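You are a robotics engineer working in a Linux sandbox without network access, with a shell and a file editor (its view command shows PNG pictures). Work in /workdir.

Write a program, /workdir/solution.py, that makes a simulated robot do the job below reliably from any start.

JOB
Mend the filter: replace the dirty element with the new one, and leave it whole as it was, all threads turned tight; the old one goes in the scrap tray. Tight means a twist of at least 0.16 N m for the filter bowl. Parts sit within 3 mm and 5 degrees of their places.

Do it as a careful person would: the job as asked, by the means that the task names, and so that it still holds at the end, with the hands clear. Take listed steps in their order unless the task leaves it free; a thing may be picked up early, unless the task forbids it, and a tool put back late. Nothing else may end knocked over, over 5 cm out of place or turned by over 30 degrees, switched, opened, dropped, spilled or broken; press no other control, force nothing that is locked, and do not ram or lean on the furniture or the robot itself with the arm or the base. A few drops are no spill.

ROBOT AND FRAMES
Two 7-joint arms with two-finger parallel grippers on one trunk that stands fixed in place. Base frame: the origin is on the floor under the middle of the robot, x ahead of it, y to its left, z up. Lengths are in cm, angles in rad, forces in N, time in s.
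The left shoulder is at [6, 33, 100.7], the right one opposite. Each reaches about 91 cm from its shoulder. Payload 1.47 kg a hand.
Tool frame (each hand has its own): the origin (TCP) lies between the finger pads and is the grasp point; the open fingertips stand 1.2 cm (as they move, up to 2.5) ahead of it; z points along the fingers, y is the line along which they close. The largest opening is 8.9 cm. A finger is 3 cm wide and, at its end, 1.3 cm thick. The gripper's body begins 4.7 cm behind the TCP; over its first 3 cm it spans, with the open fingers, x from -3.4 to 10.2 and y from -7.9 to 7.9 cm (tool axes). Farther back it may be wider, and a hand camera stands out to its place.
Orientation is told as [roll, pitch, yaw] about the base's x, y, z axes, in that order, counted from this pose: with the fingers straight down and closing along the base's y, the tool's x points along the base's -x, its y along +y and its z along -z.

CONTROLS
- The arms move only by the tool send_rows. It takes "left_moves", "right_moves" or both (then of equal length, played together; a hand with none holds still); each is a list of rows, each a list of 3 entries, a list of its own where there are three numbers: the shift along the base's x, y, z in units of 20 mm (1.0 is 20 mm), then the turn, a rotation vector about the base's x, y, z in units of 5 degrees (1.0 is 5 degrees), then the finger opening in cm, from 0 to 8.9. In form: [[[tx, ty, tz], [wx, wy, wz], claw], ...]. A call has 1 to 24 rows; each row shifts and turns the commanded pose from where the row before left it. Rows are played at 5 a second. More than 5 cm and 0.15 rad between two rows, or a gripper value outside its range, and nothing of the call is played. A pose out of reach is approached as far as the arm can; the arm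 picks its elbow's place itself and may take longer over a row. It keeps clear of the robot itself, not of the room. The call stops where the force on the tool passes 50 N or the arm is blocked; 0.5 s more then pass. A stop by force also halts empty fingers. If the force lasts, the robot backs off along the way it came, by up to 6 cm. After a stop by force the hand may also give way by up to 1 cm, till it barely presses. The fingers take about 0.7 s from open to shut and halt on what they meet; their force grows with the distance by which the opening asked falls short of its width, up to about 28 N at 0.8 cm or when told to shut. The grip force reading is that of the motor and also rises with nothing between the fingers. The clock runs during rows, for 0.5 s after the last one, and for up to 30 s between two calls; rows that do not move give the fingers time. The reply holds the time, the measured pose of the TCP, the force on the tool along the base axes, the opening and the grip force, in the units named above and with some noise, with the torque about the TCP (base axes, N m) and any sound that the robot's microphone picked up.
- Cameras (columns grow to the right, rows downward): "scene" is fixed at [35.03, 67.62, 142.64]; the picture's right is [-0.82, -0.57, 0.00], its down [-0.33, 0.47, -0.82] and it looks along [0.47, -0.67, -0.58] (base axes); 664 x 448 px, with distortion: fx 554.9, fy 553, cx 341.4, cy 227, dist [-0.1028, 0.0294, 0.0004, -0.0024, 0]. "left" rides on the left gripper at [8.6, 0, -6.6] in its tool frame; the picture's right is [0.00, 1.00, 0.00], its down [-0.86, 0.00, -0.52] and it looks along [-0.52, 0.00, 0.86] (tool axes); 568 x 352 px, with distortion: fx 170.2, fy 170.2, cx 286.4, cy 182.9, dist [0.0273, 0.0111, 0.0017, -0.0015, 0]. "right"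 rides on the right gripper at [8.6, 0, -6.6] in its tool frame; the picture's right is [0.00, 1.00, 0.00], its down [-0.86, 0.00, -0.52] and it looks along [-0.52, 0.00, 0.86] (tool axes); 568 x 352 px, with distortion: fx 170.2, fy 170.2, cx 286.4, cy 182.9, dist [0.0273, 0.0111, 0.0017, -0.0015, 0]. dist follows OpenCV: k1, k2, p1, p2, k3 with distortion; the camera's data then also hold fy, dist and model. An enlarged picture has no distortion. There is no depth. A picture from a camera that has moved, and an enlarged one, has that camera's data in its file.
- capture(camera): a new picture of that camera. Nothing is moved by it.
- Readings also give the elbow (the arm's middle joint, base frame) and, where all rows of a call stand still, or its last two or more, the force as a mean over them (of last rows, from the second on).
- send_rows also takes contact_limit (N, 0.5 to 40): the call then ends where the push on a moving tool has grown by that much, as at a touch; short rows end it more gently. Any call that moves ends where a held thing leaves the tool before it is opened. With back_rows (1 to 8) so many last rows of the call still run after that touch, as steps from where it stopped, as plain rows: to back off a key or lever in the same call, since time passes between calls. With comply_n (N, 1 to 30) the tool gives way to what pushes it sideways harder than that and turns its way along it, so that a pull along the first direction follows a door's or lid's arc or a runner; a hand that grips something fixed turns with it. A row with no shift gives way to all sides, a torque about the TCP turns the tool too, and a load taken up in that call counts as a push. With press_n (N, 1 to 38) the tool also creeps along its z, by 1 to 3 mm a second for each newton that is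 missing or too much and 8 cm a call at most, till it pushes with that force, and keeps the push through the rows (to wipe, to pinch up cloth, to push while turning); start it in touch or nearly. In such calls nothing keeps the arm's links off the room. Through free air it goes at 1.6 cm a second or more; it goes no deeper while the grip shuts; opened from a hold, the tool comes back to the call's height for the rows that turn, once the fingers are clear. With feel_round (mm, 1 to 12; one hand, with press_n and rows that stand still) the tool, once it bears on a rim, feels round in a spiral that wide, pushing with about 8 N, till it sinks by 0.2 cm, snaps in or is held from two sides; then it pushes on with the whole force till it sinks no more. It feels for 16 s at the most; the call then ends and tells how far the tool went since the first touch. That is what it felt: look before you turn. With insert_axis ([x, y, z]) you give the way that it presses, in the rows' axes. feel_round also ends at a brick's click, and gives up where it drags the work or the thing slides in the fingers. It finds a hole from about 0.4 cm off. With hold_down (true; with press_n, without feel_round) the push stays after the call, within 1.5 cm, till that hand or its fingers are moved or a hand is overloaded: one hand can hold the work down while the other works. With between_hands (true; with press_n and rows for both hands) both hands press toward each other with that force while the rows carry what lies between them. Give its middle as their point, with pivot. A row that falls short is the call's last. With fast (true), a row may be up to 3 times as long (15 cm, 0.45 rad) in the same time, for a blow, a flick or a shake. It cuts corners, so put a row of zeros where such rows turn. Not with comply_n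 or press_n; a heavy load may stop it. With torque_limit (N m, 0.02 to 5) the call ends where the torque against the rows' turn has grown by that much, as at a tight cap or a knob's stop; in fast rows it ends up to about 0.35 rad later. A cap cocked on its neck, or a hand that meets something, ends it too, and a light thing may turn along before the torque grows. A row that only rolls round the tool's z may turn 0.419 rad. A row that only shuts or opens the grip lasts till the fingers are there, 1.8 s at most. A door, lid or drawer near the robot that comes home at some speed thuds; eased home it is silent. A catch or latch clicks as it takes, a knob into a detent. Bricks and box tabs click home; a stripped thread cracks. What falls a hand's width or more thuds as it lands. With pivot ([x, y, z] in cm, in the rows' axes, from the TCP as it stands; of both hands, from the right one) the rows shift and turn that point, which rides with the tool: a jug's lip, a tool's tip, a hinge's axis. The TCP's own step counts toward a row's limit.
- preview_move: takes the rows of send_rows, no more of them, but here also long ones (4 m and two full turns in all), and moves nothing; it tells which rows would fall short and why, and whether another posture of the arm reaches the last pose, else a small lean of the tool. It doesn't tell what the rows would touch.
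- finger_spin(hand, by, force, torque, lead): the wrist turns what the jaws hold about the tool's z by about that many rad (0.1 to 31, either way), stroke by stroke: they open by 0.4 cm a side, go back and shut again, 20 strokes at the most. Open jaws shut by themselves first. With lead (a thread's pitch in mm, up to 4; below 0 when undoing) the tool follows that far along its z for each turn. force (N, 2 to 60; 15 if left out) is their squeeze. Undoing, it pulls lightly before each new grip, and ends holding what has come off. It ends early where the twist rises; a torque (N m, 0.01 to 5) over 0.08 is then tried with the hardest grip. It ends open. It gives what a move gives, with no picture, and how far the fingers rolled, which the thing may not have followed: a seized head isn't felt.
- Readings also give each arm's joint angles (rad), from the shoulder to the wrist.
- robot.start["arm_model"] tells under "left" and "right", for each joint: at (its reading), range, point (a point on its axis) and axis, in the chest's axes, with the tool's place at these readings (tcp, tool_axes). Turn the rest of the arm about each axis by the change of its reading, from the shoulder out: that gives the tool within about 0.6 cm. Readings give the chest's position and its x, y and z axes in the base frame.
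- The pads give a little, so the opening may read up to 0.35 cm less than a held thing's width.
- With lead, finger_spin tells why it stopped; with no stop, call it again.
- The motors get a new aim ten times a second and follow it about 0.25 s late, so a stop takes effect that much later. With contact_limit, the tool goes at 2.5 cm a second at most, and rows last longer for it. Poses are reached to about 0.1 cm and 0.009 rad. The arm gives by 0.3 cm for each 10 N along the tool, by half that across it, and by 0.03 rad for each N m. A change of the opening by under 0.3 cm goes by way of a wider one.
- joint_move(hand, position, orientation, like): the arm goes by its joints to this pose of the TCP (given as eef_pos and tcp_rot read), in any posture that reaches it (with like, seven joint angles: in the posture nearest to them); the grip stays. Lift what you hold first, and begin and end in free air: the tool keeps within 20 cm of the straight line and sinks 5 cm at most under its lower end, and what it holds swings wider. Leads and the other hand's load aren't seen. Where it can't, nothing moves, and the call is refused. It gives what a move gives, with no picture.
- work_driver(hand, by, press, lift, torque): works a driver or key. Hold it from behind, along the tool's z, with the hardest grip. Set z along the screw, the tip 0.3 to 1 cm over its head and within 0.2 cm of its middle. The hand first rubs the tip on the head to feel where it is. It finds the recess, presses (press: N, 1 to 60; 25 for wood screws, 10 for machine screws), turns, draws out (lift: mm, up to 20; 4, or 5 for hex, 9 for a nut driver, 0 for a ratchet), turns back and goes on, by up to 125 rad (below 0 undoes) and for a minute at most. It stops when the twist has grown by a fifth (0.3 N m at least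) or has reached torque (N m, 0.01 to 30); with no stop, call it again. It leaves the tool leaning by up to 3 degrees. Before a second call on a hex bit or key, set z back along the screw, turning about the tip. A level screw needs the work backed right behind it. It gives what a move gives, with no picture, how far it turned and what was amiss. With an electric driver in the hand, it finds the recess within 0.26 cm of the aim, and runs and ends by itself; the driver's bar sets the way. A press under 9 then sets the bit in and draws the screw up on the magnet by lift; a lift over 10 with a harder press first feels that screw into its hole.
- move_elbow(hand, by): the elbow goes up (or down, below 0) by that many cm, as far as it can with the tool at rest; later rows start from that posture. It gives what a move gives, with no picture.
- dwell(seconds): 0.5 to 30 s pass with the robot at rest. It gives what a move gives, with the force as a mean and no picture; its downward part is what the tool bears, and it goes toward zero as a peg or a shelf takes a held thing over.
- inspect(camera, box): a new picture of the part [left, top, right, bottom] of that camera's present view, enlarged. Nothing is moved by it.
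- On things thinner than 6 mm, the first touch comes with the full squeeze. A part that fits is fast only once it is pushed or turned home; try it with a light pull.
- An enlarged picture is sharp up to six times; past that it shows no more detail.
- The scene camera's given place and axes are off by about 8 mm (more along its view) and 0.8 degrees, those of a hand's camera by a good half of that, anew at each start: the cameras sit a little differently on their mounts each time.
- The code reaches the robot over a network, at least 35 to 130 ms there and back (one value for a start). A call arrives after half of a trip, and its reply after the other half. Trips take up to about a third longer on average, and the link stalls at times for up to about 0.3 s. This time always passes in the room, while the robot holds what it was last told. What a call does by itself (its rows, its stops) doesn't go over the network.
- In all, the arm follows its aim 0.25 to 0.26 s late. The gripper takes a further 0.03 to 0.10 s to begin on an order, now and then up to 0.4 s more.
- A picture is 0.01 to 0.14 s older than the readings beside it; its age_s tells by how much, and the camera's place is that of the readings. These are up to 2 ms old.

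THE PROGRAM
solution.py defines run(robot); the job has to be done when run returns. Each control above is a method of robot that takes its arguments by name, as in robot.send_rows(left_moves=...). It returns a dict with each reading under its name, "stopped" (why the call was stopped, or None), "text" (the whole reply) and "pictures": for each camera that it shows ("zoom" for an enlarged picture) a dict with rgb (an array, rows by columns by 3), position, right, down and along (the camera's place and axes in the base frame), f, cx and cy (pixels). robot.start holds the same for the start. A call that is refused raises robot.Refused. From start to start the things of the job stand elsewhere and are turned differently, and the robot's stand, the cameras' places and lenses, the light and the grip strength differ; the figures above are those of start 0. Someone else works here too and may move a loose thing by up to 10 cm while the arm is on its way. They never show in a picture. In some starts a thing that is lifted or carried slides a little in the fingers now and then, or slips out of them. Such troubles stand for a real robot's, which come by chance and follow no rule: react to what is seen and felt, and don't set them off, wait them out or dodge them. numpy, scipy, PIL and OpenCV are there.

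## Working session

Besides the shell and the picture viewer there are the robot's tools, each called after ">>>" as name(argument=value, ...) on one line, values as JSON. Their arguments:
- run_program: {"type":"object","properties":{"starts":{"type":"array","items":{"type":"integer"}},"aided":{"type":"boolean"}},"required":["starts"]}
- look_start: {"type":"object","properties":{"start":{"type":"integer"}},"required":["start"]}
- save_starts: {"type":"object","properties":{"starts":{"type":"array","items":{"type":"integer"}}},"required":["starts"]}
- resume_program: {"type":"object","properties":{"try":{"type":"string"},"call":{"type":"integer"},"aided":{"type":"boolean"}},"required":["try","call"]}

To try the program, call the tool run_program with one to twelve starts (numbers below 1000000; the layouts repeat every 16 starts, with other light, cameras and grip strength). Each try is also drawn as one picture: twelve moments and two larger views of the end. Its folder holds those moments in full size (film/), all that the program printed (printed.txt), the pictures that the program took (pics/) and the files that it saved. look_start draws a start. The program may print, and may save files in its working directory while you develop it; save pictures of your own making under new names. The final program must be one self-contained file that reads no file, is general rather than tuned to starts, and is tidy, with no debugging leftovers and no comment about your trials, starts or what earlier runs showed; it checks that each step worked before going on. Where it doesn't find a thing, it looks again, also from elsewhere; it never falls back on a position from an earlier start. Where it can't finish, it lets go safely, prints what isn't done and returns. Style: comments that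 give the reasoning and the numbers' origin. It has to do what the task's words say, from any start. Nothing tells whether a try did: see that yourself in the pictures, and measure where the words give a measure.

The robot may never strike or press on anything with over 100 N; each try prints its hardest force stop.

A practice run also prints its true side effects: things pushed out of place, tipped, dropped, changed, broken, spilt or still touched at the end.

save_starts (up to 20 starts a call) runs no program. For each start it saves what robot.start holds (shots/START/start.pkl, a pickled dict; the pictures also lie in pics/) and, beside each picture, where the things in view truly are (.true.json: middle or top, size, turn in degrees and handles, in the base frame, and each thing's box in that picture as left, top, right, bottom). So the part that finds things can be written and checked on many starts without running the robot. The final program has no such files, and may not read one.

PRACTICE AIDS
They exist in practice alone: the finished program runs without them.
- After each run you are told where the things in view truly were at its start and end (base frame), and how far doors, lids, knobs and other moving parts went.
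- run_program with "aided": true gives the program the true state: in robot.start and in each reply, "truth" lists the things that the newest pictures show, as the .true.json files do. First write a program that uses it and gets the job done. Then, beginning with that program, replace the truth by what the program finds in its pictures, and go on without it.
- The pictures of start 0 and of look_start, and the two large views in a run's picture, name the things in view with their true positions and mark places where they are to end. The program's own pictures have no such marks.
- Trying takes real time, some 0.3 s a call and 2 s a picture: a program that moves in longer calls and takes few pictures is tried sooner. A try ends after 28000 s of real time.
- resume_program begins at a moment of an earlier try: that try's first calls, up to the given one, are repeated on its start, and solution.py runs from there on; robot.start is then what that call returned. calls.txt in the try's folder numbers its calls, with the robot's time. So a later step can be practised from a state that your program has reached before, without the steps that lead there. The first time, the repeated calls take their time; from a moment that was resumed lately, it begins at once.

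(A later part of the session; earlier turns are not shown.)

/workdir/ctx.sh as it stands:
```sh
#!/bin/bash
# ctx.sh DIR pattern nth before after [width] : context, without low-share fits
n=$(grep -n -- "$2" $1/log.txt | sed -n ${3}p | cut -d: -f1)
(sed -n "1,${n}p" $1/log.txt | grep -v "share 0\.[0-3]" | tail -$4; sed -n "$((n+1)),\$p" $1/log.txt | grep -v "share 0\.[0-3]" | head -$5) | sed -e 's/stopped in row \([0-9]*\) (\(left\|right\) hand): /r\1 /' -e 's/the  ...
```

>>> run_program(starts=[16,17,18,19,20,21,22,23,24,25,26,27], aided=true)

```text
start 16: the program ran to its end; ended at 275 s after 183 calls; force stops 0; side effects: filter bowl is still touched; picture: runs/035_start16/film.png
truly, at the start (base frame, cm): element middle [72.9, 20.5, 76.5], turned 51.0 degrees; filter bowl middle [68.5, 4.0, 83.0], turned -90.0 degrees; dirty element middle [68.5, 4.0, 82.0], turned -90.0 degrees; filter scrap top [62.3, -18.3, 74.4], turned -122.0 degrees; scrap tray middle [62.3, -18.3, 75.7], turned -122.0 degrees
truly, at the end (base frame, cm): element middle [72.9, 20.5, 76.5], turned 51.0 degrees; filter bowl middle [59.6, 14.1, 84.5], turned -137.0 degrees; dirty element middle [68.5, 4.0, 82.0], turned -90.0 degrees; filter scrap top [62.3, -18.3, 74.4], turned -122.0 degrees; scrap tray middle [62.3, -18.3, 75.7], turned -122.0 degrees; leaflet middle [101.5, 17.1, 87.3], turned -88.0 degrees
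done: find the parts
the left hand did not get where it was sent
the left hand did not get where it was sent
the left hand did not get where it was sent
the left hand did not get where it was sent
the left hand did not get where it was sent
the left hand did not get where it was sent
the left hand did not get where it was sent
the left hand did not get where it was sent
the left hand did not get where it was sent
the left hand did not get where it was sent
the left hand did not get where it was sent
the left hand did not get where it was sent
the left hand did not get where it was sent
the left hand did not get where it was sent
the left hand did not get where it was sent
the left hand did not get where it was sent
stopped, as it was upset again and again. Not done: take the bowl off; put the dirty element in the scrap tray; fit the new element; screw the bowl on tight
the hands are not clear, as the left hand did not get where it was sent

start 17: the program ran to its end; ended at 362 s after 363 calls; force stops 0; side effects: filter bowl on the floor; picture: runs/035_start17/film.png
truly, at the start (base frame, cm): element middle [69.8, 25.3, 76.5], turned -150.0 degrees; filter bowl middle [68.5, 14.0, 83.0], turned -90.0 degrees; dirty element middle [68.5, 14.0, 82.0], turned -90.0 degrees; filter scrap top [61.0, -12.1, 74.4], turned -73.0 degrees; scrap tray middle [61.0, -12.1, 75.7], turned -73.0 degrees
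truly, at the end (base frame, cm): element middle [69.8, 25.3, 76.5], turned -150.0 degrees; filter bowl middle [29.2, -12.2, 2.7], turned -25.0 degrees; dirty element middle [68.5, 14.0, 82.0], turned -90.0 degrees; filter scrap top [61.0, -12.1, 74.4], turned -73.0 degrees; scrap tray middle [61.0, -12.1, 75.7], turned -73.0 degrees
done: find the parts
toppled toward 113
the bowl has left the fingers
stopped, as the bowl was not found. Not done: take the bowl off; put the dirty element in the scrap tray; fit the new element; screw the bowl on tight

start 18: the program ran to its end; ended at 486 s after 331 calls; force stops 0; side effects: none; picture: runs/035_start18/film.png
truly, at the start (base frame, cm): element middle [55.7, 18.1, 76.5], turned 82.0 degrees; filter bowl middle [68.5, 4.0, 83.0], turned -90.0 degrees; dirty element middle [68.5, 4.0, 82.0], turned -90.0 degrees; filter scrap top [60.8, -19.1, 74.4], turned -61.0 degrees
truly, at the end (base frame, cm): element middle [68.5, 4.0, 82.0], turned 70.0 degrees; filter bowl middle [68.5, 4.0, 83.0], turned -96.0 degrees; dirty element middle [60.9, -19.2, 76.9], turned 135.0 degrees; filter scrap top [60.8, -19.1, 74.4], turned -61.0 degrees; scrap tray middle [60.8, -19.1, 75.7], turned -61.0 degrees
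done: find the parts
toppled toward 108
done: take the bowl off
done: put the dirty element in the scrap tray
done: fit the new element
the bowl was turned down with 0.29 N m
done: screw the bowl on tight

start 19: the program ran to its end; ended at 223 s after 156 calls; force stops 0; side effects: none; picture: runs/035_start19/film.png
truly, at the start (base frame, cm): element middle [74.7, 17.4, 76.5], turned -155.0 degrees; filter bowl middle [68.5, 9.0, 83.0], turned -90.0 degrees; dirty element middle [68.5, 9.0, 82.0], turned -90.0 degrees; filter scrap top [67.0, -20.7, 74.4], turned -95.0 degrees; plastic cup middle [35.0, 83.0, 90.8], turned -81.0 degrees; plastic cup middle [22.0, 83.0, 90.8], turned -90.0 degrees; cup stack middle [35.0, 83.0, 87.7], turned -81.0 degrees; cup stack middle [22.0, 83.0, 87.7], turned -90.0 degrees; scrap tray middle [67.0, -20.7, 75.7], turned -95.0 degrees; plastic cup middle [35.0, 96.0, 90.8], turned -63.0 degrees; plastic cup middle [22.0, 96.0, 90.8], turned -72.0 degrees; cup stack middle [35.0, 96.0, 87.7], turned -63.0 degrees; cup stack middle [22.0, 96.0, 87.7], turned -72.0 degrees
truly, at the end (base frame, cm): element middle [74.7, 17.4, 76.5], turned -155.0 degrees; filter bowl middle [57.3, -4.7, 76.7], turned 140.0 degrees; dirty element middle [68.5, 9.0, 82.0], turned -90.0 degrees; filter scrap top [67.0, -20.7, 74.4], turned -95.0 degrees; scrap tray middle [67.0, -20.7, 75.7], turned -95.0 degrees
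done: find the parts
toppled toward -132
the left hand did not get where it was sent
the left hand did not get where it was sent
the left hand did not get where it was sent
the left hand did not get where it was sent
the left hand did not get where it was sent
the left hand did not get where it was sent
the left hand did not get where it was sent
the left hand did not get where it was sent
the left hand did not get where it was sent
the left hand did not get where it was sent
the left hand did not get where it was sent
the left hand did not get where it was sent
the left hand did not get where it was sent
the left hand did not get where it was sent
the left hand did not get where it was sent
stopped, as it was upset again and again. Not done: take the bowl off; put the dirty element in the scrap tray; fit the new element; screw the bowl on tight
the hands are not clear, as the left hand did not get where it was sent

start 20: the program ran to its end; ended at 831 s after 551 calls; force stops 0; side effects: none; picture: runs/035_start20/film.png
truly, at the start (base frame, cm): element middle [70.4, 29.2, 76.5], turned -156.0 degrees; filter bowl middle [68.5, 14.0, 83.0], turned -90.0 degrees; dirty element middle [68.5, 14.0, 82.0], turned -90.0 degrees; filter scrap top [63.1, -8.5, 74.4], turned -81.0 degrees; scrap tray middle [63.1, -8.5, 75.7], turned -81.0 degrees
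truly, at the end (base frame, cm): element middle [68.4, 14.0, 82.0], turned -170.0 degrees; filter bowl middle [68.5, 14.0, 83.0], turned -87.0 degrees; dirty element middle [63.6, -8.4, 76.9], turned -15.0 degrees; filter scrap top [63.1, -8.5, 74.4], turned -81.0 degrees; scrap tray middle [63.1, -8.5, 75.7], turned -81.0 degrees
done: find the parts
toppled toward 131
done: take the bowl off
done: put the dirty element in the scrap tray
done: fit the new element
the bowl was turned down with 0.24 N m
the bowl was turned down with 0.63 N m
the bowl was turned down with 0.24 N m
done: screw the bowl on tight

start 21: the program ran to its end; ended at 466 s after 335 calls; force stops 0; side effects: none; picture: runs/035_start21/film.png
truly, at the start (base frame, cm): element middle [73.5, 13.4, 76.5], turned -32.0 degrees; filter bowl middle [68.5, 4.0, 83.0], turned -90.0 degrees; dirty element middle [68.5, 4.0, 82.0], turned -90.0 degrees; filter scrap top [61.1, -13.6, 74.4], turned -110.0 degrees; scrap tray middle [61.1, -13.6, 75.7], turned -110.0 degrees
truly, at the end (base frame, cm): element middle [68.5, 4.0, 82.0], turned -46.0 degrees; filter bowl middle [68.5, 4.0, 83.0], turned -96.0 degrees; dirty element middle [61.3, -13.7, 76.9], turned -45.0 degrees; filter scrap top [61.1, -13.6, 74.4], turned -110.0 degrees; scrap tray middle [61.1, -13.6, 75.7], turned -110.0 degrees
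done: find the parts
toppled toward 94
done: take the bowl off
done: put the dirty element in the scrap tray
done: fit the new element
the bowl was turned down with 0.43 N m
done: screw the bowl on tight

start 22: the program ran to its end; ended at 503 s after 340 calls; force stops 0; side effects: none; picture: runs/035_start22/film.png
truly, at the start (base frame, cm): element middle [70.6, 14.0, 76.5], turned 18.0 degrees; filter bowl middle [68.5, 4.0, 83.0], turned -90.0 degrees; dirty element middle [68.5, 4.0, 82.0], turned -90.0 degrees; filter scrap top [61.9, -14.6, 74.4], turned -113.0 degrees; scrap tray middle [61.9, -14.6, 75.7], turned -113.0 degrees
truly, at the end (base frame, cm): element middle [68.5, 4.0, 82.0], turned 3.0 degrees; filter bowl middle [68.5, 4.0, 83.0], turned -96.0 degrees; dirty element middle [61.8, -14.5, 76.9], turned -150.0 degrees; filter scrap top [61.9, -14.6, 74.4], turned -113.0 degrees; scrap tray middle [61.9, -14.6, 75.7], turned -113.0 degrees
done: find the parts
toppled toward 131
done: take the bowl off
done: put the dirty element in the scrap tray
done: fit the new element
the bowl was turned down with 0.89 N m
done: screw the bowl on tight

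start 23: the program ran to its end; ended at 561 s after 389 calls; force stops 0; side effects: none; picture: runs/035_start23/film.png
truly, at the start (base frame, cm): element middle [65.1, 32.1, 76.5], turned 103.0 degrees; filter bowl middle [68.5, 4.0, 83.0], turned -90.0 degrees; dirty element middle [68.5, 4.0, 82.0], turned -90.0 degrees; filter scrap top [72.0, -24.4, 74.4], turned -64.0 degrees
truly, at the end (base frame, cm): element middle [68.6, 4.0, 82.0], turned 86.0 degrees; filter bowl middle [68.5, 4.0, 83.0], turned -92.0 degrees; dirty element middle [72.1, -24.2, 76.9], turned -120.0 degrees; filter scrap top [72.0, -24.4, 74.4], turned -64.0 degrees; scrap tray middle [72.0, -24.4, 75.7], turned -64.0 degrees
done: find the parts
toppled toward -148
done: take the bowl off
done: put the dirty element in the scrap tray
the new element has left the fingers
done: fit the new element
the bowl was turned down with 0.26 N m
done: screw the bowl on tight

start 24: the program ran to its end; ended at 218 s after 151 calls; force stops 0; side effects: none; picture: runs/035_start24/film.png
truly, at the start (base frame, cm): element middle [59.4, 19.7, 76.5], turned -43.0 degrees; filter bowl middle [68.5, 9.0, 83.0], turned -90.0 degrees; dirty element middle [68.5, 9.0, 82.0], turned -90.0 degrees; filter scrap top [67.2, -14.3, 74.4], turned -60.0 degrees; scrap tray middle [67.2, -14.3, 75.7], turned -60.0 degrees
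truly, at the end (base frame, cm): element middle [59.4, 19.7, 76.5], turned -43.0 degrees; filter bowl middle [56.3, 2.3, 76.7], turned -20.0 degrees; dirty element middle [68.5, 9.0, 82.0], turned -90.0 degrees; filter scrap top [67.2, -14.3, 74.4], turned -60.0 degrees; scrap tray middle [67.2, -14.3, 75.7], turned -60.0 degrees
done: find the parts
toppled toward -106
the left hand did not get where it was sent
the left hand did not get where it was sent
the left hand did not get where it was sent
the left hand did not get where it was sent
the left hand did not get where it was sent
the left hand did not get where it was sent
the left hand did not get where it was sent
the left hand did not get where it was sent
the left hand did not get where it was sent
the left hand did not get where it was sent
the left hand did not get where it was sent
the left hand did not get where it was sent
the left hand did not get where it was sent
the left hand did not get where it was sent
the left hand did not get where it was sent
stopped, as it was upset again and again. Not done: take the bowl off; put the dirty element in the scrap tray; fit the new element; screw the bowl on tight
the hands are not clear, as the left hand did not get where it was sent

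start 25: the program ran to its end; ended at 529 s after 398 calls; force stops 0; side effects: none; picture: runs/035_start25/film.png
truly, at the start (base frame, cm): element middle [77.0, 27.3, 76.5], turned -43.0 degrees; filter bowl middle [68.5, 4.0, 83.0], turned -90.0 degrees; dirty element middle [68.5, 4.0, 82.0], turned -90.0 degrees; filter scrap top [61.8, -16.1, 74.4], turned -93.0 degrees; plastic cup middle [35.0, 78.0, 90.8], turned -81.0 degrees; plastic cup middle [22.0, 78.0, 90.8], turned -90.0 degrees; cup stack middle [35.0, 78.0, 87.7], turned -81.0 degrees; cup stack middle [22.0, 78.0, 87.7], turned -90.0 degrees; plastic cup middle [35.0, 91.0, 90.8], turned -63.0 degrees; cup stack middle [35.0, 91.0, 87.7], turned -63.0 degrees; cup stack middle [22.0, 91.0, 87.7], turned -72.0 degrees; duct tape middle [55.0, 85.0, 82.4], turned 0.0 degrees; scrap tray middle [61.8, -16.1, 75.7], turned -93.0 degrees
truly, at the end (base frame, cm): element middle [68.5, 4.0, 82.0], turned -66.0 degrees; filter bowl middle [68.5, 4.0, 83.0], turned -94.0 degrees; dirty element middle [62.0, -16.2, 76.9], turned -150.0 degrees; filter scrap top [61.8, -16.1, 74.4], turned -93.0 degrees; scrap tray middle [61.8, -16.1, 75.7], turned -93.0 degrees
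done: find the parts
toppled toward 143
done: take the bowl off
done: put the dirty element in the scrap tray
done: fit the new element
the bowl has left the fingers
the bowl was turned down with 0.45 N m
done: screw the bowl on tight

start 26: the program ran to its end; ended at 479 s after 340 calls; force stops 0; side effects: none; picture: runs/035_start26/film.png
truly, at the start (base frame, cm): element middle [76.3, 25.6, 76.5], turned 71.0 degrees; filter bowl middle [68.5, 14.0, 83.0], turned -90.0 degrees; dirty element middle [68.5, 14.0, 82.0], turned -90.0 degrees; filter scrap top [67.9, -13.8, 74.4], turned -107.0 degrees; scrap tray middle [67.9, -13.8, 75.7], turned -107.0 degrees
truly, at the end (base frame, cm): element middle [68.4, 14.0, 82.0], turned 70.0 degrees; filter bowl middle [68.5, 14.0, 83.0], turned -89.0 degrees; dirty element middle [68.4, -14.1, 76.9], turned -164.0 degrees; filter scrap top [68.0, -13.8, 74.4], turned -107.0 degrees; scrap tray middle [68.0, -13.8, 75.7], turned -107.0 degrees
done: find the parts
toppled toward -150
done: take the bowl off
done: put the dirty element in the scrap tray
done: fit the new element
the bowl was turned down with 0.28 N m
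done: screw the bowl on tight

start 27: the program ran to its end; ended at 503 s after 346 calls; force stops 0; side effects: none; picture: runs/035_start27/film.png
truly, at the start (base frame, cm): element middle [62.3, 10.6, 76.5], turned -168.0 degrees; filter bowl middle [68.5, -1.0, 83.0], turned -90.0 degrees; dirty element middle [68.5, -1.0, 82.0], turned -90.0 degrees; filter scrap top [70.3, -23.0, 74.4], turned -79.0 degrees; scrap tray middle [70.3, -23.0, 75.7], turned -79.0 degrees
truly, at the end (base frame, cm): element middle [68.5, -1.0, 82.0], turned 176.0 degrees; filter bowl middle [68.5, -1.0, 83.0], turned -91.0 degrees; dirty element middle [70.3, -22.8, 76.9], turned -104.0 degrees; filter scrap top [70.3, -23.0, 74.4], turned -79.0 degrees; scrap tray middle [70.3, -23.0, 75.7], turned -79.0 degrees
done: find the parts
toppled toward 130
done: take the bowl off
done: put the dirty element in the scrap tray
done: fit the new element
the bowl was turned down with 0.25 N m
done: screw the bowl on tight
```

```bash
cd /workdir && for s in 16 19 24; do echo "=== $s"; ./ctx.sh runs/035_start$s "did not get" 1 8 8 420; done
```

```text
=== 16
108 166.1 l grip/travel/move 1 [60.58,14.98,86.24] [-0.004,-0.002,2.885] F [-0.1,-0.5,0.3] w 7.15 q [0.737,0.274,0.972,-0.113]  
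109 169.8 l take/grip/probe 15 [60.52,15.0,79.28] [-0.004,-0.002,2.887] F [0.3,0.0,0.6] w 7.15 q [0.698,0.33,0.822,-0.148]  
   FIT 31 spot bowl left share 0.98 [60.57,14.93,78.6] tilt 0.0 err [0.07,0.03,0.1] (0,-30.0) 
113 172.9 l grip/grip/set_fingers 3 [60.53,14.94,79.24] [-0.003,0.0,2.88] F [0.6,0.5,0.2] w 5.18 q [0.696,0.33,0.82,-0.154]  
114 174.3 l take/grip/probe 4 [60.55,14.99,81.19] [-0.003,0.0,2.88] F [-0.1,0.6,-1.2] w 5.18 q [0.702,0.309,0.86,-0.141]  
115 177.3 l persist/_topple/move 9 [60.48,14.94,82.68] [0.0,0.0,-2.23] F [0.0,0.1,0.4] w 5.18 q [0.885,0.461,0.932,0.937]  
116 179.8 l persist/_topple/move 9 [58.09,11.24,81.46] [0.038,1.178,-2.192] F [-1.7,-0.3,27.7] w 5.18 q [1.71,-0.031,0.763,1.826]  
PRINT the left hand did not get where it was sent
117 183.6 l persist/recover/probe 8 [57.61,11.27,87.69] [0.0,1.152,-2.229] F [-0.5,-0.2,0.1] w 5.18 q [1.768,-0.07,0.801,1.73]  
PRINT the left hand did not get where it was sent
118 187.4 l persist/recover/probe 8 [57.64,11.35,95.7] [0.002,1.152,-2.229] F [-0.2,-0.7,0.2] w 5.18 q [1.82,-0.122,0.874,1.63]  
119 189.1 l park/travel/move 5 [57.53,11.54,105.76] [0.0,1.152,-2.231] F [0.0,0.8,-0.5] w 5.18 q [1.866,-0.182,0.993,1.501]  
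120 192.1 l park/travel/move 12 [41.85,33.04,105.69] [0.006,0.0,-1.836] F [-0.5,0.8,-0.1] w 5.18 q [2.388,0.284,1.41,1.031]  
121 197.7 l park/unfold/move 24 [42.15,33.0,105.72] [0.0,0.0,1.096] F [0.4,0.0,-0.2] w 5.18 q [2.464,0.243,1.401,-2.279]  
122 199.3 l park/unfold/move 5 [42.11,33.03,105.72] [-0.002,-0.002,0.402] F [-0.7,-0.9,-0.5] w 5.18 q [2.585,0.194,1.388,-2.929]  
123 201.2 l park/travel/move 6 [41.92,32.95,105.62] [-0.002,0.0,1.201] F [-0.4,-0.4,0.2] w 5.18 q [2.423,0.265,1.405,-2.197]  
=== 19
118 184.7 l persist/_topple/move 2 [53.87,-11.86,82.02] [0.003,1.12,-2.3] F [0.6,0.1,0.6] w 8.87 q [1.504,0.021,1.403,1.822]  
PRINT toppled toward -132
119 185.9 l persist/recover/set_fingers 3 [53.82,-11.91,82.06] [0.002,1.122,-2.3] F [-0.1,0.1,0.4] w 8.87 q [1.503,0.021,1.407,1.822]  
120 190.2 l persist/recover/probe 8 [53.75,-11.98,90.01] [0.002,1.122,-2.3] F [0.0,-0.6,-0.9] w 8.87 q [1.459,-0.278,1.471,1.845]  
121 191.4 l persist/recover/set_fingers 3 [53.74,-11.99,89.99] [0.002,1.122,-2.3] F [0.0,-0.8,-0.1] w 8.87 q [1.459,-0.278,1.471,1.845]  
   FIT 33 spot bowl left share 0.91 [57.25,-4.76,76.65] tilt 90.0 err [-0.05,-0.06,-0.05] (90,140.0) 
127 194.7 l find_tray/travel/move 2 [53.75,-11.99,89.99] [0.002,1.122,-2.3] F [0.6,-0.7,0.2] w 8.87 q [1.459,-0.278,1.471,1.845]  >> left hand out of reach,: row 1 (row 1: the arm would meet the other arm; short by 3.0 cm and 0.0 rad)
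PRINT the left hand did not get where it was sent
128 195.9 l persist/recover/set_fingers 3 [53.74,-11.99,89.99] [0.002,1.122,-2.3] F [0.8,-0.4,0.3] w 8.87 q [1.459,-0.278,1.471,1.845]  
129 196.7 l persist/recover/probe 8 [53.75,-11.99,89.99] [0.002,1.122,-2.3] F [-0.2,0.1,0.2] w 8.87 q [1.459,-0.278,1.471,1.845]  >> left hand out of reach,: row 1 (row 1: the arm would meet the other arm; short by 1.0 cm and 0.0 rad)
PRINT the left hand did not get where it was sent
130 197.9 l persist/recover/set_fingers 3 [53.75,-11.99,89.99] [0.002,1.122,-2.3] F [0.0,-1.0,0.5] w 8.87 q [1.459,-0.278,1.471,1.845]  
131 198.6 l persist/recover/probe 8 [53.74,-11.99,89.99] [0.002,1.122,-2.3] F [-0.3,-0.9,-0.5] w 8.87 q [1.459,-0.278,1.471,1.845]  >> left hand out of reach,: row 1 (row 1: the arm would meet the other arm; short by 1.0 cm and 0.0 rad)
PRINT the left hand did not get where it was sent
132 199.8 l persist/recover/set_fingers 3 [53.75,-11.99,89.99] [0.002,1.122,-2.3] F [-0.4,0.1,0.3] w 8.87 q [1.459,-0.278,1.471,1.845]  
133 200.6 l persist/recover/probe 8 [53.75,-11.99,89.99] [0.002,1.122,-2.3] F [0.2,0.1,-0.3] w 8.87 q [1.459,-0.278,1.471,1.845]  >> left hand out of reach,: row 1 (row 1: the arm would meet the other arm; short by 1.0 cm and 0.0 rad)
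=== 24
117 180.1 l persist/_topple/probe 6 [56.5,0.78,78.75] [0.005,1.07,-1.848] F [-0.2,1.0,0.0] w 5.17 q [1.281,0.065,1.604,1.99] STOP r5 touch
118 181.7 l persist/_topple/set_fingers 3 [56.49,0.77,78.75] [0.005,1.07,-1.848] F [-0.4,-0.1,0.0] w 8.89 q [1.281,0.065,1.604,1.99]  
119 183.3 l _run_code/persist/_topple 5 [56.49,0.77,78.75] [0.005,1.07,-1.848] F [-0.1,-0.1,-0.4] w 8.89 q [1.281,0.065,1.604,1.99]  
120 184.6 l persist/_topple/move 3 [54.55,-6.01,82.47] [0.086,1.026,-1.861] F [-1.4,0.2,-0.4] w 8.89 q [1.236,0.056,1.754,1.998]  
PRINT toppled toward -106
121 185.8 l persist/recover/set_fingers 3 [54.51,-6.04,82.5] [0.087,1.026,-1.861] F [-0.1,0.6,0.4] w 8.89 q [1.237,0.054,1.752,1.998]  
122 188.2 l persist/recover/probe 8 [54.4,-6.0,87.2] [0.087,1.026,-1.861] F [0.1,0.0,-0.2] w 8.89 q [1.264,0.026,1.778,1.95]  >> left hand out of reach,: row 5 (row 5: the arm would meet the other arm; short by 0.4 cm and 0.0 rad)
PRINT the left hand did not get where it was sent
123 189.5 l persist/recover/set_fingers 3 [54.39,-6.02,87.2] [0.087,1.026,-1.861] F [0.2,-0.4,0.5] w 8.89 q [1.264,0.026,1.778,1.95]  
124 190.3 l persist/recover/probe 8 [54.4,-6.02,87.32] [0.087,1.026,-1.861] F [-0.5,-0.5,0.8] w 8.89 q [1.264,0.024,1.778,1.948]  >> left hand out of reach,: row 1 (row 1: the arm would meet the other arm; short by 0.9 cm and 0.0 rad)
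PRINT the left hand did not get where it was sent
125 191.5 l persist/recover/set_fingers 3 [54.4,-6.02,87.31] [0.087,1.026,-1.861] F [0.7,0.2,0.0] w 8.89 q [1.264,0.024,1.778,1.948]  
126 192.3 l persist/recover/probe 8 [54.4,-6.02,87.31] [0.087,1.026,-1.861] F [0.9,0.3,0.1] w 8.89 q [1.264,0.024,1.778,1.948]  >> left hand out of reach,: row 1 (row 1: the arm would meet the other arm; short by 1.0 cm and 0.0 rad)
PRINT the left hand did not get where it was sent
127 193.5 l persist/recover/set_fingers 3 [54.4,-6.02,87.31] [0.087,1.026,-1.861] F [0.4,-0.1,0.9] w 8.89 q [1.264,0.024,1.778,1.948]  
128 194.3 l persist/recover/probe 8 [54.4,-6.02,87.31] [0.087,1.026,-1.861] F [0.2,0.1,-0.7] w 8.89 q [1.264,0.024,1.778,1.948]  >> left hand out of reach,: row 1 (row 1: the arm would meet the other arm; short by 0.9 cm and 0.0 rad)
```

```bash
cd /workdir && for s in 18 20 21 22 23 25 26 27; do echo "=== $s"; grep -A1 -E "TWIST|turned down" runs/035_start$s/log.txt | grep -E "TWIST|turned down|wind/roll" | sed -E "s/.*TWIST (\S+) .*'centre': (\[[^]]*\]).*'yaw': (\S+), 'tilt': (\S+),.*/T \1 \2 \3 \4/; s/^[0-9]+ [0-9.]+ . \S+ [0-9]+ \[[^]]*\] \[[^,]*, [^,]*, ([^]]*)\] F (\[[^]]*\]) Tz (\S+) .*/   roll->\1 F\2 Tz\3/" | paste -s -d' ' | sed 's/ T /\nT /g'; done
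```

```text
=== 18
T -0.042 [68.5, 4.0, 83.0] -55.0 0    roll->1.803 F[-4.0, -0.3, 0.2] Tz0.04
T -0.020 [68.5, 4.0, 83.0] -69.0 0    roll->1.557 F[-3.3, 0.1, 0.0] Tz0.18
T 0.123 [68.5, 4.0, 83.0] -83.0 0    roll->1.319 F[-4.3, 0.3, 1.9] Tz0.35
T 0.291 [68.5, 4.0, 83.0] -96.0 0 PRINT the bowl was turned down with 0.29 N m
=== 20
T 0.001 [68.5, 14.0, 83.0] -51.0 0    roll->1.941 F[3.0, 0.7, 0.2] Tz0.01
T 0.038 [68.5, 14.0, 83.0] -66.0 0    roll->1.7 F[2.5, 0.8, 0.3] Tz0.2
T 0.207 [68.5, 14.0, 83.0] -80.0 0    roll->1.62 F[3.2, 0.4, -0.4] Tz0.26
T 0.242 [68.5, 14.0, 83.0] -84.0 0 PRINT the bowl was turned down with 0.24 N m
T -0.004 [68.5, 14.0, 83.0] -56.0 0    roll->1.936 F[4.2, 1.3, -0.6] Tz0.04
T 0.047 [68.5, 14.0, 83.0] -70.0 0    roll->1.691 F[3.2, 0.5, -1.0] Tz0.22
T 0.149 [68.5, 14.0, 83.0] -84.0 0    roll->1.503 F[2.3, 0.6, 1.2] Tz0.31
T 0.204 [68.5, 14.0, 83.0] -95.0 0    roll->1.437 F[2.7, 0.6, 0.8] Tz0.69
T 0.629 [68.5, 14.0, 83.0] -95.0 0 PRINT the bowl was turned down with 0.63 N m
T 0.017 [68.5, 14.0, 83.0] -56.0 0    roll->1.936 F[3.9, 2.0, 2.1] Tz0.08
T 0.068 [68.5, 14.0, 83.0] -70.0 0    roll->1.691 F[3.6, 1.4, 2.0] Tz0.24
T 0.222 [68.5, 14.0, 83.0] -84.0 0    roll->1.649 F[3.2, 1.4, 0.4] Tz0.21
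T 0.243 [68.5, 14.0, 83.0] -87.0 0 PRINT the bowl was turned down with 0.24 N m
=== 21
T -0.017 [68.5, 4.0, 83.0] -56.0 0    roll->1.806 F[-1.2, -0.3, 1.0] Tz0.07
T 0.021 [68.5, 4.0, 83.0] -71.0 0    roll->1.562 F[-0.1, 1.2, 3.5] Tz0.18
T 0.140 [68.5, 4.0, 83.0] -85.0 0    roll->1.358 F[0.4, 0.6, 3.3] Tz0.29
T 0.228 [68.5, 4.0, 83.0] -96.0 0    roll->1.326 F[0.2, -0.5, 1.6] Tz0.55
T 0.426 [68.5, 4.0, 83.0] -96.0 0 PRINT the bowl was turned down with 0.43 N m
=== 22
T -0.011 [68.5, 4.0, 83.0] -55.0 0    roll->1.798 F[3.4, -2.9, 1.5] Tz0.05
T 0.009 [68.5, 4.0, 83.0] -69.0 0    roll->1.555 F[3.3, -3.5, 2.1] Tz0.23
T 0.128 [68.5, 4.0, 83.0] -83.0 0    roll->1.32 F[3.7, -4.0, 0.4] Tz0.28
T 0.187 [68.5, 4.0, 83.0] -96.0 0    roll->1.236 F[3.7, -1.5, 1.6] Tz1.0
T 0.893 [68.5, 4.0, 83.0] -96.0 0 PRINT the bowl was turned down with 0.89 N m
=== 23
T 0.014 [68.5, 4.0, 83.0] -58.0 0    roll->1.798 F[4.4, -2.2, -0.1] Tz0.03
T 0.046 [68.5, 4.0, 83.0] -73.0 0    roll->1.555 F[4.4, -2.2, -1.5] Tz0.23
T 0.199 [68.5, 4.0, 83.0] -86.0 0    roll->1.466 F[4.7, -1.9, 0.5] Tz0.28
T 0.258 [68.5, 4.0, 83.0] -92.0 0 PRINT the bowl was turned down with 0.26 N m
=== 25
T -0.037 [68.5, 4.0, 83.0] -55.0 0    roll->1.8 F[-0.7, -0.2, 2.1] Tz0.03
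T -0.023 [68.5, 4.0, 83.0] -69.0 0    roll->1.557 F[0.3, -0.7, 2.4] Tz0.22
T 0.093 [68.5, 4.0, 83.0] -83.0 0    roll->1.318 F[-0.6, 1.5, 3.1] Tz0.51
T 0.451 [68.5, 4.0, 83.0] -94.0 0 PRINT the bowl was turned down with 0.45 N m
=== 26
T -0.022 [68.5, 14.0, 83.0] -55.0 0    roll->1.946 F[2.6, 0.4, 0.6] Tz0.1
T 0.038 [68.5, 14.0, 83.0] -69.0 0    roll->1.7 F[3.0, 0.6, -0.4] Tz0.2
T 0.193 [68.5, 14.0, 83.0] -83.0 0    roll->1.597 F[2.7, 0.3, 2.1] Tz0.3
T 0.278 [68.5, 14.0, 83.0] -89.0 0 PRINT the bowl was turned down with 0.28 N m
=== 27
T 0.022 [68.5, -1.0, 83.0] -57.0 0    roll->2.709 F[2.1, -2.5, 0.4] Tz0.07
T 0.042 [68.5, -1.0, 83.0] -71.0 0    roll->2.462 F[1.3, -3.2, 0.8] Tz0.23
T 0.190 [68.5, -1.0, 83.0] -85.0 0    roll->2.356 F[0.8, -3.6, 1.3] Tz0.28
T 0.248 [68.5, -1.0, 83.0] -91.0 0 PRINT the bowl was turned down with 0.25 N m
```

```bash
cd /workdir && ./ctx.sh runs/035_start16 "did not get" 3 8 14 420; echo ==== 20; ./ctx.sh runs/035_start20 "turned down" 1 4 1 260;  ./ctx.sh runs/035_start20 "turned down" 2 3 1 260; ./ctx.sh runs/035_start20 "turned down" 3 3 1 260; grep "mount" runs/035_start20/log.txt | cut -c1-200; echo ==== 17; ./ctx.sh runs/035_start17 "toppled" 1 2 40 260
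```

```text
158 247.0 l grip/travel/move 1 [58.83,14.41,83.09] [0.003,1.051,3.138] F [-0.2,0.5,-0.7] w 7.19 q [-1.737,0.183,-0.709,0.766]  
159 250.0 l take/grip/probe 12 [58.68,14.37,77.34] [0.003,1.05,-3.136] F [-0.1,0.0,-0.2] w 7.19 q [-1.812,0.271,-0.782,0.826]  
   FIT 49 spot bowl left share 0.86 [59.45,14.37,76.78] tilt 90.0 err [-0.15,0.07,0.08] (90,88.0) 
163 253.1 l grip/grip/set_fingers 3 [58.67,14.36,77.35] [0.003,1.051,-3.138] F [-0.3,0.3,0.5] w 5.24 q [-1.812,0.269,-0.782,0.826]  
164 255.3 l take/grip/probe 4 [58.82,14.29,79.15] [0.003,1.051,-3.138] F [0.7,0.2,0.1] w 5.24 q [-1.789,0.246,-0.757,0.806]  
165 256.6 l hover/travel/move 3 [58.82,14.41,85.07] [0.004,1.049,-3.138] F [0.3,-0.3,-0.1] w 5.22 q [-1.695,0.187,-0.663,0.726]  
166 260.9 l hover/travel/move 19 [59.72,15.0,85.34] [0.478,0.115,-2.402] F [-0.3,0.3,0.8] w 5.14 q [-2.135,-1.609,-1.082,3.061]  >> left hand out of reach,: row 11 (row 11: joint 7 at its end (1 is at the shoulder); short by 0.2 cm and 0.052 rad)
PRINT the left hand did not get where it was sent
167 262.1 l persist/recover/probe 8 [59.61,14.83,86.38] [0.487,0.115,-2.41] F [-0.5,0.4,-0.4] w 5.14 q [-2.126,-1.618,-1.094,3.058]  >> left hand out of reach,: row 2 (row 2: joint 7 at its end (1 is at the shoulder); short by 1.0 cm and 0.017 rad)
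PRINT the left hand did not get where it was sent
168 262.9 l persist/recover/probe 8 [59.5,14.88,86.71] [0.485,0.115,-2.41] F [0.4,0.0,-0.4] w 5.14 q [-2.11,-1.593,-1.133,3.061]  >> left hand out of reach,: row 1 (row 1: joint 7 at its end (1 is at the shoulder); short by 0.7 cm and 0.0 rad)
PRINT the left hand did not get where it was sent
169 263.7 l persist/recover/probe 8 [59.5,14.79,86.86] [0.485,0.115,-2.41] F [0.2,-0.3,-0.3] w 5.14 q [-2.094,-1.553,-1.182,3.065]  >> left hand out of reach,: row 1 (row 1: joint 7 at its end (1 is at the shoulder); short by 0.7 cm and 0.0 rad)
PRINT the left hand did not get where it was sent
170 264.6 l persist/recover/probe 8 [59.38,14.82,87.23] [0.485,0.124,-2.412] F [-0.8,0.0,0.1] w 5.14 q [-2.094,-1.593,-1.14,3.065]  >> left hand out of reach,: row 1 (row 1: joint 7 at its end (1 is at the shoulder); short by 0.8 cm and 0.0 rad)
PRINT the left hand did not get where it was sent
171 265.4 l persist/recover/probe 8 [59.44,14.77,87.47] [0.485,0.124,-2.412] F [-0.3,0.1,-0.9] w 5.14 q [-2.094,-1.599,-1.143,3.072]  >> left hand out of reach,: row 1 (row 1: joint 7 at its end (1 is at the shoulder); short by 0.7 cm and 0.0 rad)
PRINT the left hand did not get where it was sent
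172 266.6 l persist/recover/probe 8 [59.4,14.93,88.48] [0.494,0.126,-2.419] F [-0.2,-0.2,-0.3] w 5.14 q [-2.086,-1.587,-1.178,3.065]  >> left hand out of reach,: row 2 (row 2: joint 7 at its end (1 is at the shoulder); short by 1.1 cm and 0.0 rad)
PRINT the left hand did not get where it was sent
173 267.4 l persist/recover/probe 8 [59.27,14.95,88.66] [0.494,0.126,-2.419] F [-0.2,0.6,-0.6] w 5.14 q [-2.08,-1.576,-1.196,3.065]  >> left hand out of reach,: row 1 (row 1: joint 7 at its end (1 is at the shoulder); short by 0.8 cm and 0.0 rad)
PRINT the left hand did not get where it was sent
==== 20
316 461.8 l screw_on/let_go/set_fingers 3 [68.39,13.93,83.59] [-0.002,-0.012,1.618] F [-0.3,0.7,0.2] w 7.2 q [0.677,0.454,1.126,-1.459]  
317 463.0 l screw_on/let_go/move 2 [68.36,13.93,90.65] [-0.002,-0.012,1.618] F [-0.7,-0.9,0.1] w 7.2 q [0.682,0.428,1.279,-1.438]  
   FIT 74 spot bowl left share 0.94 [68.59,14.08,83.01] tilt 0.4 err [0.09,0.08,0.01] (0,-84.0) 
PRINT the bowl was turned down with 0.24 N m
321 467.3 l grip_bowl/travel/move 10 [68.29,13.91,90.51] [0.002,-0.01,0.342] F [0.0,0.1,0.2] w 7.2 q [0.546,0.251,1.22,-2.63]  
435 647.3 l screw_on/let_go/move 2 [68.32,13.94,90.36] [0.005,-0.004,1.416] F [-0.4,-0.3,0.6] w 7.19 q [0.653,0.401,1.271,-1.63]  
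   FIT 80 spot bowl left share 0.93 [68.59,14.06,82.97] tilt 0.4 err [0.09,0.06,-0.03] (0,-95.0) 
PRINT the bowl was turned down with 0.63 N m
439 650.0 l grip_bowl/travel/move 1 [68.33,14.04,92.05] [0.005,-0.004,1.416] F [0.8,0.8,-0.2] w 7.19 q [0.644,0.391,1.309,-1.625]  
545 821.9 l screw_on/let_go/move 2 [68.53,13.92,90.28] [-0.004,0.0,1.639] F [0.0,0.6,-0.3] w 7.18 q [0.656,0.412,1.26,-1.414]  
   FIT 86 spot bowl left share 0.94 [68.59,14.04,83.02] tilt 0.5 err [0.09,0.04,0.02] (0,-87.0) 
PRINT the bowl was turned down with 0.24 N m
PRINT done: screw the bowl on tight
   FIT 12 calibrate bowl left share 0.89 [68.57, 14.08, 82.97] tilt 0.0 err [0.07, 0.08, -0.03] (0, -90.0) ('mount', [0.04, 0.01, -1.23])
   FIT 21 calibrate bowl right share 0.88 [68.27, 13.83, 83.42] tilt 0.0 err [-0.23, -0.17, 0.42] (0, -90.0) ('mount', [0.28, 0.17, -1.21])
==== 17
118 174.2 l persist/_topple/move 2 [54.9,14.66,81.95] [-0.011,1.143,1.963] F [1.0,-0.4,0.0] w 8.86 q [-0.206,1.738,0.906,-2.677]  
PRINT toppled toward 113
119 175.3 l persist/recover/set_fingers 3 [54.89,14.71,81.95] [-0.009,1.145,1.965] F [-0.4,0.3,-0.5] w 8.86 q [-0.208,1.735,0.909,-2.676]  
120 179.1 l persist/recover/probe 8 [54.97,14.58,90.05] [-0.009,1.143,1.963] F [1.1,0.6,0.7] w 8.86 q [-0.209,1.646,0.923,-2.449]  
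121 180.2 l persist/recover/set_fingers 3 [54.99,14.6,90.03] [-0.009,1.145,1.965] F [-0.3,-0.3,-0.6] w 8.86 q [-0.209,1.646,0.923,-2.45]  
   FIT 33 spot bowl left share 0.88 [57.03,6.92,76.76] tilt 90.0 err [-0.07,0.12,0.06] (90,-157.0) 
127 183.6 l recover/travel/move 2 [54.96,14.62,94.24] [-0.007,1.143,1.967] F [-0.2,-1.2,-1.6] w 8.86 q [-0.209,1.588,0.939,-2.323]  
128 188.7 l recover/travel/move 22 [69.68,25.33,94.15] [0.007,0.001,0.277] F [1.7,-0.3,-0.1] w 8.86 q [0.028,-0.096,1.29,-2.693]  
   FIT 36 spot new element left share 0.92 [69.78,25.36,76.82] tilt 0.0 err [-0.02,0.06,0.32] (0,-150.0) 
132 200.2 l take/grip/set_fingers 3 [69.69,25.3,94.19] [0.005,0.0,0.281] F [0.3,0.6,-0.4] w 7.21 q [0.026,-0.094,1.286,-2.691]  
133 205.4 l grip/travel/move 23 [56.6,7.5,94.21] [-0.007,1.044,1.96] F [-0.5,0.0,0.6] w 7.21 q [-0.119,1.571,0.698,-2.185]  
134 206.6 l grip/travel/move 3 [56.66,7.47,83.09] [0.005,1.049,1.969] F [0.1,0.2,0.6] w 7.21 q [-0.098,1.768,0.667,-2.541]  
   FIT 38 spot bowl left share 0.85 [57.03,6.95,77.04] tilt 90.0 err [-0.07,0.15,0.34] (90,-157.0) 
138 208.6 l grip/travel/move 1 [56.6,7.39,83.27] [0.009,1.046,1.974] F [-1.2,-0.2,-0.6] w 7.21 q [-0.096,1.765,0.661,-2.531]  
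139 209.3 l grip/travel/move 1 [56.64,7.54,83.3] [0.009,1.046,1.974] F [-0.1,-0.3,0.2] w 7.21 q [-0.098,1.761,0.665,-2.531]  
140 212.3 l take/grip/probe 12 [56.64,7.51,77.59] [0.01,1.045,1.976] F [0.1,0.0,0.1] w 7.21 q [-0.08,1.841,0.67,-2.691]  
   FIT 40 spot bowl left share 0.89 [57.0,6.92,76.86] tilt 90.0 err [-0.1,0.12,0.16] (90,-157.0) 
144 215.1 l grip/grip/set_fingers 3 [56.64,7.51,77.62] [0.009,1.046,1.974] F [-0.4,0.3,0.6] w 5.18 q [-0.08,1.841,0.668,-2.69]  
145 216.4 l take/grip/probe 4 [56.7,7.53,79.64] [0.011,1.046,1.974] F [-0.9,-0.7,-0.3] w 5.18 q [-0.084,1.813,0.667,-2.634]  
146 217.7 l hover/travel/move 3 [56.64,7.49,85.32] [0.011,1.044,1.974] F [0.8,0.3,-0.8] w 5.18 q [-0.091,1.728,0.67,-2.463]  
147 221.8 l hover/travel/move 20 [58.21,3.99,85.39] [-0.293,-0.359,0.768] F [-0.8,-1.3,-0.2] w 0.0 q [1.126,-0.119,0.347,-1.705] STOP r18 the held thing left the tool;  >> heard: thud
PRINT the bowl has left the fingers
148 223.3 l persist/recover/set_fingers 3 [58.27,4.18,85.51] [-0.295,-0.356,0.772] F [-0.1,-0.1,-1.1] w 1.0 q [1.121,-0.117,0.347,-1.709]  >> heard: thud
149 227.1 l persist/recover/probe 8 [58.38,4.22,93.43] [-0.295,-0.356,0.772] F [0.0,-0.7,-0.2] w 1.0 q [1.152,-0.192,0.548,-1.703]  
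150 228.8 l persist/recover/set_fingers 3 [58.39,4.21,93.42] [-0.295,-0.356,0.772] F [0.3,-0.6,0.2] w 8.85 q [1.152,-0.192,0.548,-1.703]  
   FIT 45 spot bowl left share 0.42 [71.74,16.81,79.24] tilt 24.0 err [42.54,29.01,76.54] (90,-25.0) 
   FIT 59 spot bowl left share 0.42 [72.24,17.16,78.97] tilt 18.7 err [43.04,29.36,76.27] (90,-25.0) 
181 239.6 l find/travel/move 1 [58.4,4.2,94.27] [-0.297,-0.356,0.771] F [-0.3,0.5,0.2] w 8.85 q [1.154,-0.199,0.569,-1.703]  
182 242.2 l find/travel/move 10 [58.84,4.28,94.24] [0.0,0.002,-0.091] F [0.5,-0.2,-0.1] w 8.85 q [0.771,0.178,1.201,-2.841]  
   FIT 72 spot bowl left share 0.45 [72.23,5.23,79.54] tilt 26.3 err [43.03,17.43,76.84] (90,-25.0) 
   FIT 76 spot bowl left share 0.48 [73.56,16.24,75.37] tilt 87.7 err [44.36,28.44,72.67] (90,-25.0) 
196 251.6 l find/travel/move 20 [58.93,4.33,94.27] [0.0,0.002,2.648] F [0.7,0.0,0.6] w 8.85 q [1.094,0.452,1.26,-0.264]  
   FIT 89 spot bowl left share 0.45 [72.62,14.85,77.49] tilt 97.8 err [43.42,27.05,74.79] (90,-25.0) 
   FIT 92 spot bowl left share 0.43 [68.46,11.13,83.19] tilt 64.3 err [39.26,23.33,80.49] (90,-25.0) 
211 258.0 l find/travel/move 3 [58.9,4.39,105.91] [0.0,0.002,2.646] F [-0.2,-0.8,0.3] w 8.85 q [1.009,0.421,1.58,-0.22]  
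212 262.6 l find/travel/move 20 [57.13,20.17,105.76] [-0.002,0.002,0.15] F [0.3,0.1,-0.5] w 8.85 q [0.77,0.113,1.405,-2.826]  
227 269.7 l find/travel/move 5 [57.02,0.13,105.71] [0.002,0.003,-0.173] F [-0.7,0.0,0.1] w 8.85 q [0.841,0.211,1.555,-2.852]  
241 277.9 l park/travel/move 13 [42.08,33.16,105.78] [-0.004,-0.002,1.204] F [0.3,-0.3,-0.6] w 8.85 q [0.695,-0.255,1.401,-1.696]  
242 279.8 l travel/park/unfold 0 [41.99,33.05,105.71] [-0.003,0.0,0.4] F [-0.8,-0.5,0.4] w 8.85 q [0.173,-0.056,1.37,-2.69]  
243 281.5 r find/travel/move 5 [57.09,-20.16,105.44] [0.003,0.0,-0.154] F [0.3,-0.9,-0.9] w 8.85 q [0.298,0.012,1.386,-2.751]  
259 289.3 r find/travel/move 5 [57.0,-0.18,105.69] [-0.004,-0.001,0.174] F [-0.7,0.4,0.7] w 8.85 q [0.499,-0.058,1.531,-2.714]  
273 298.6 r park/travel/move 13 [41.99,-33.07,105.75] [0.002,-0.001,-1.201] F [-0.7,-0.2,-0.5] w 8.85 q [0.192,-0.066,1.37,-1.88]  
```

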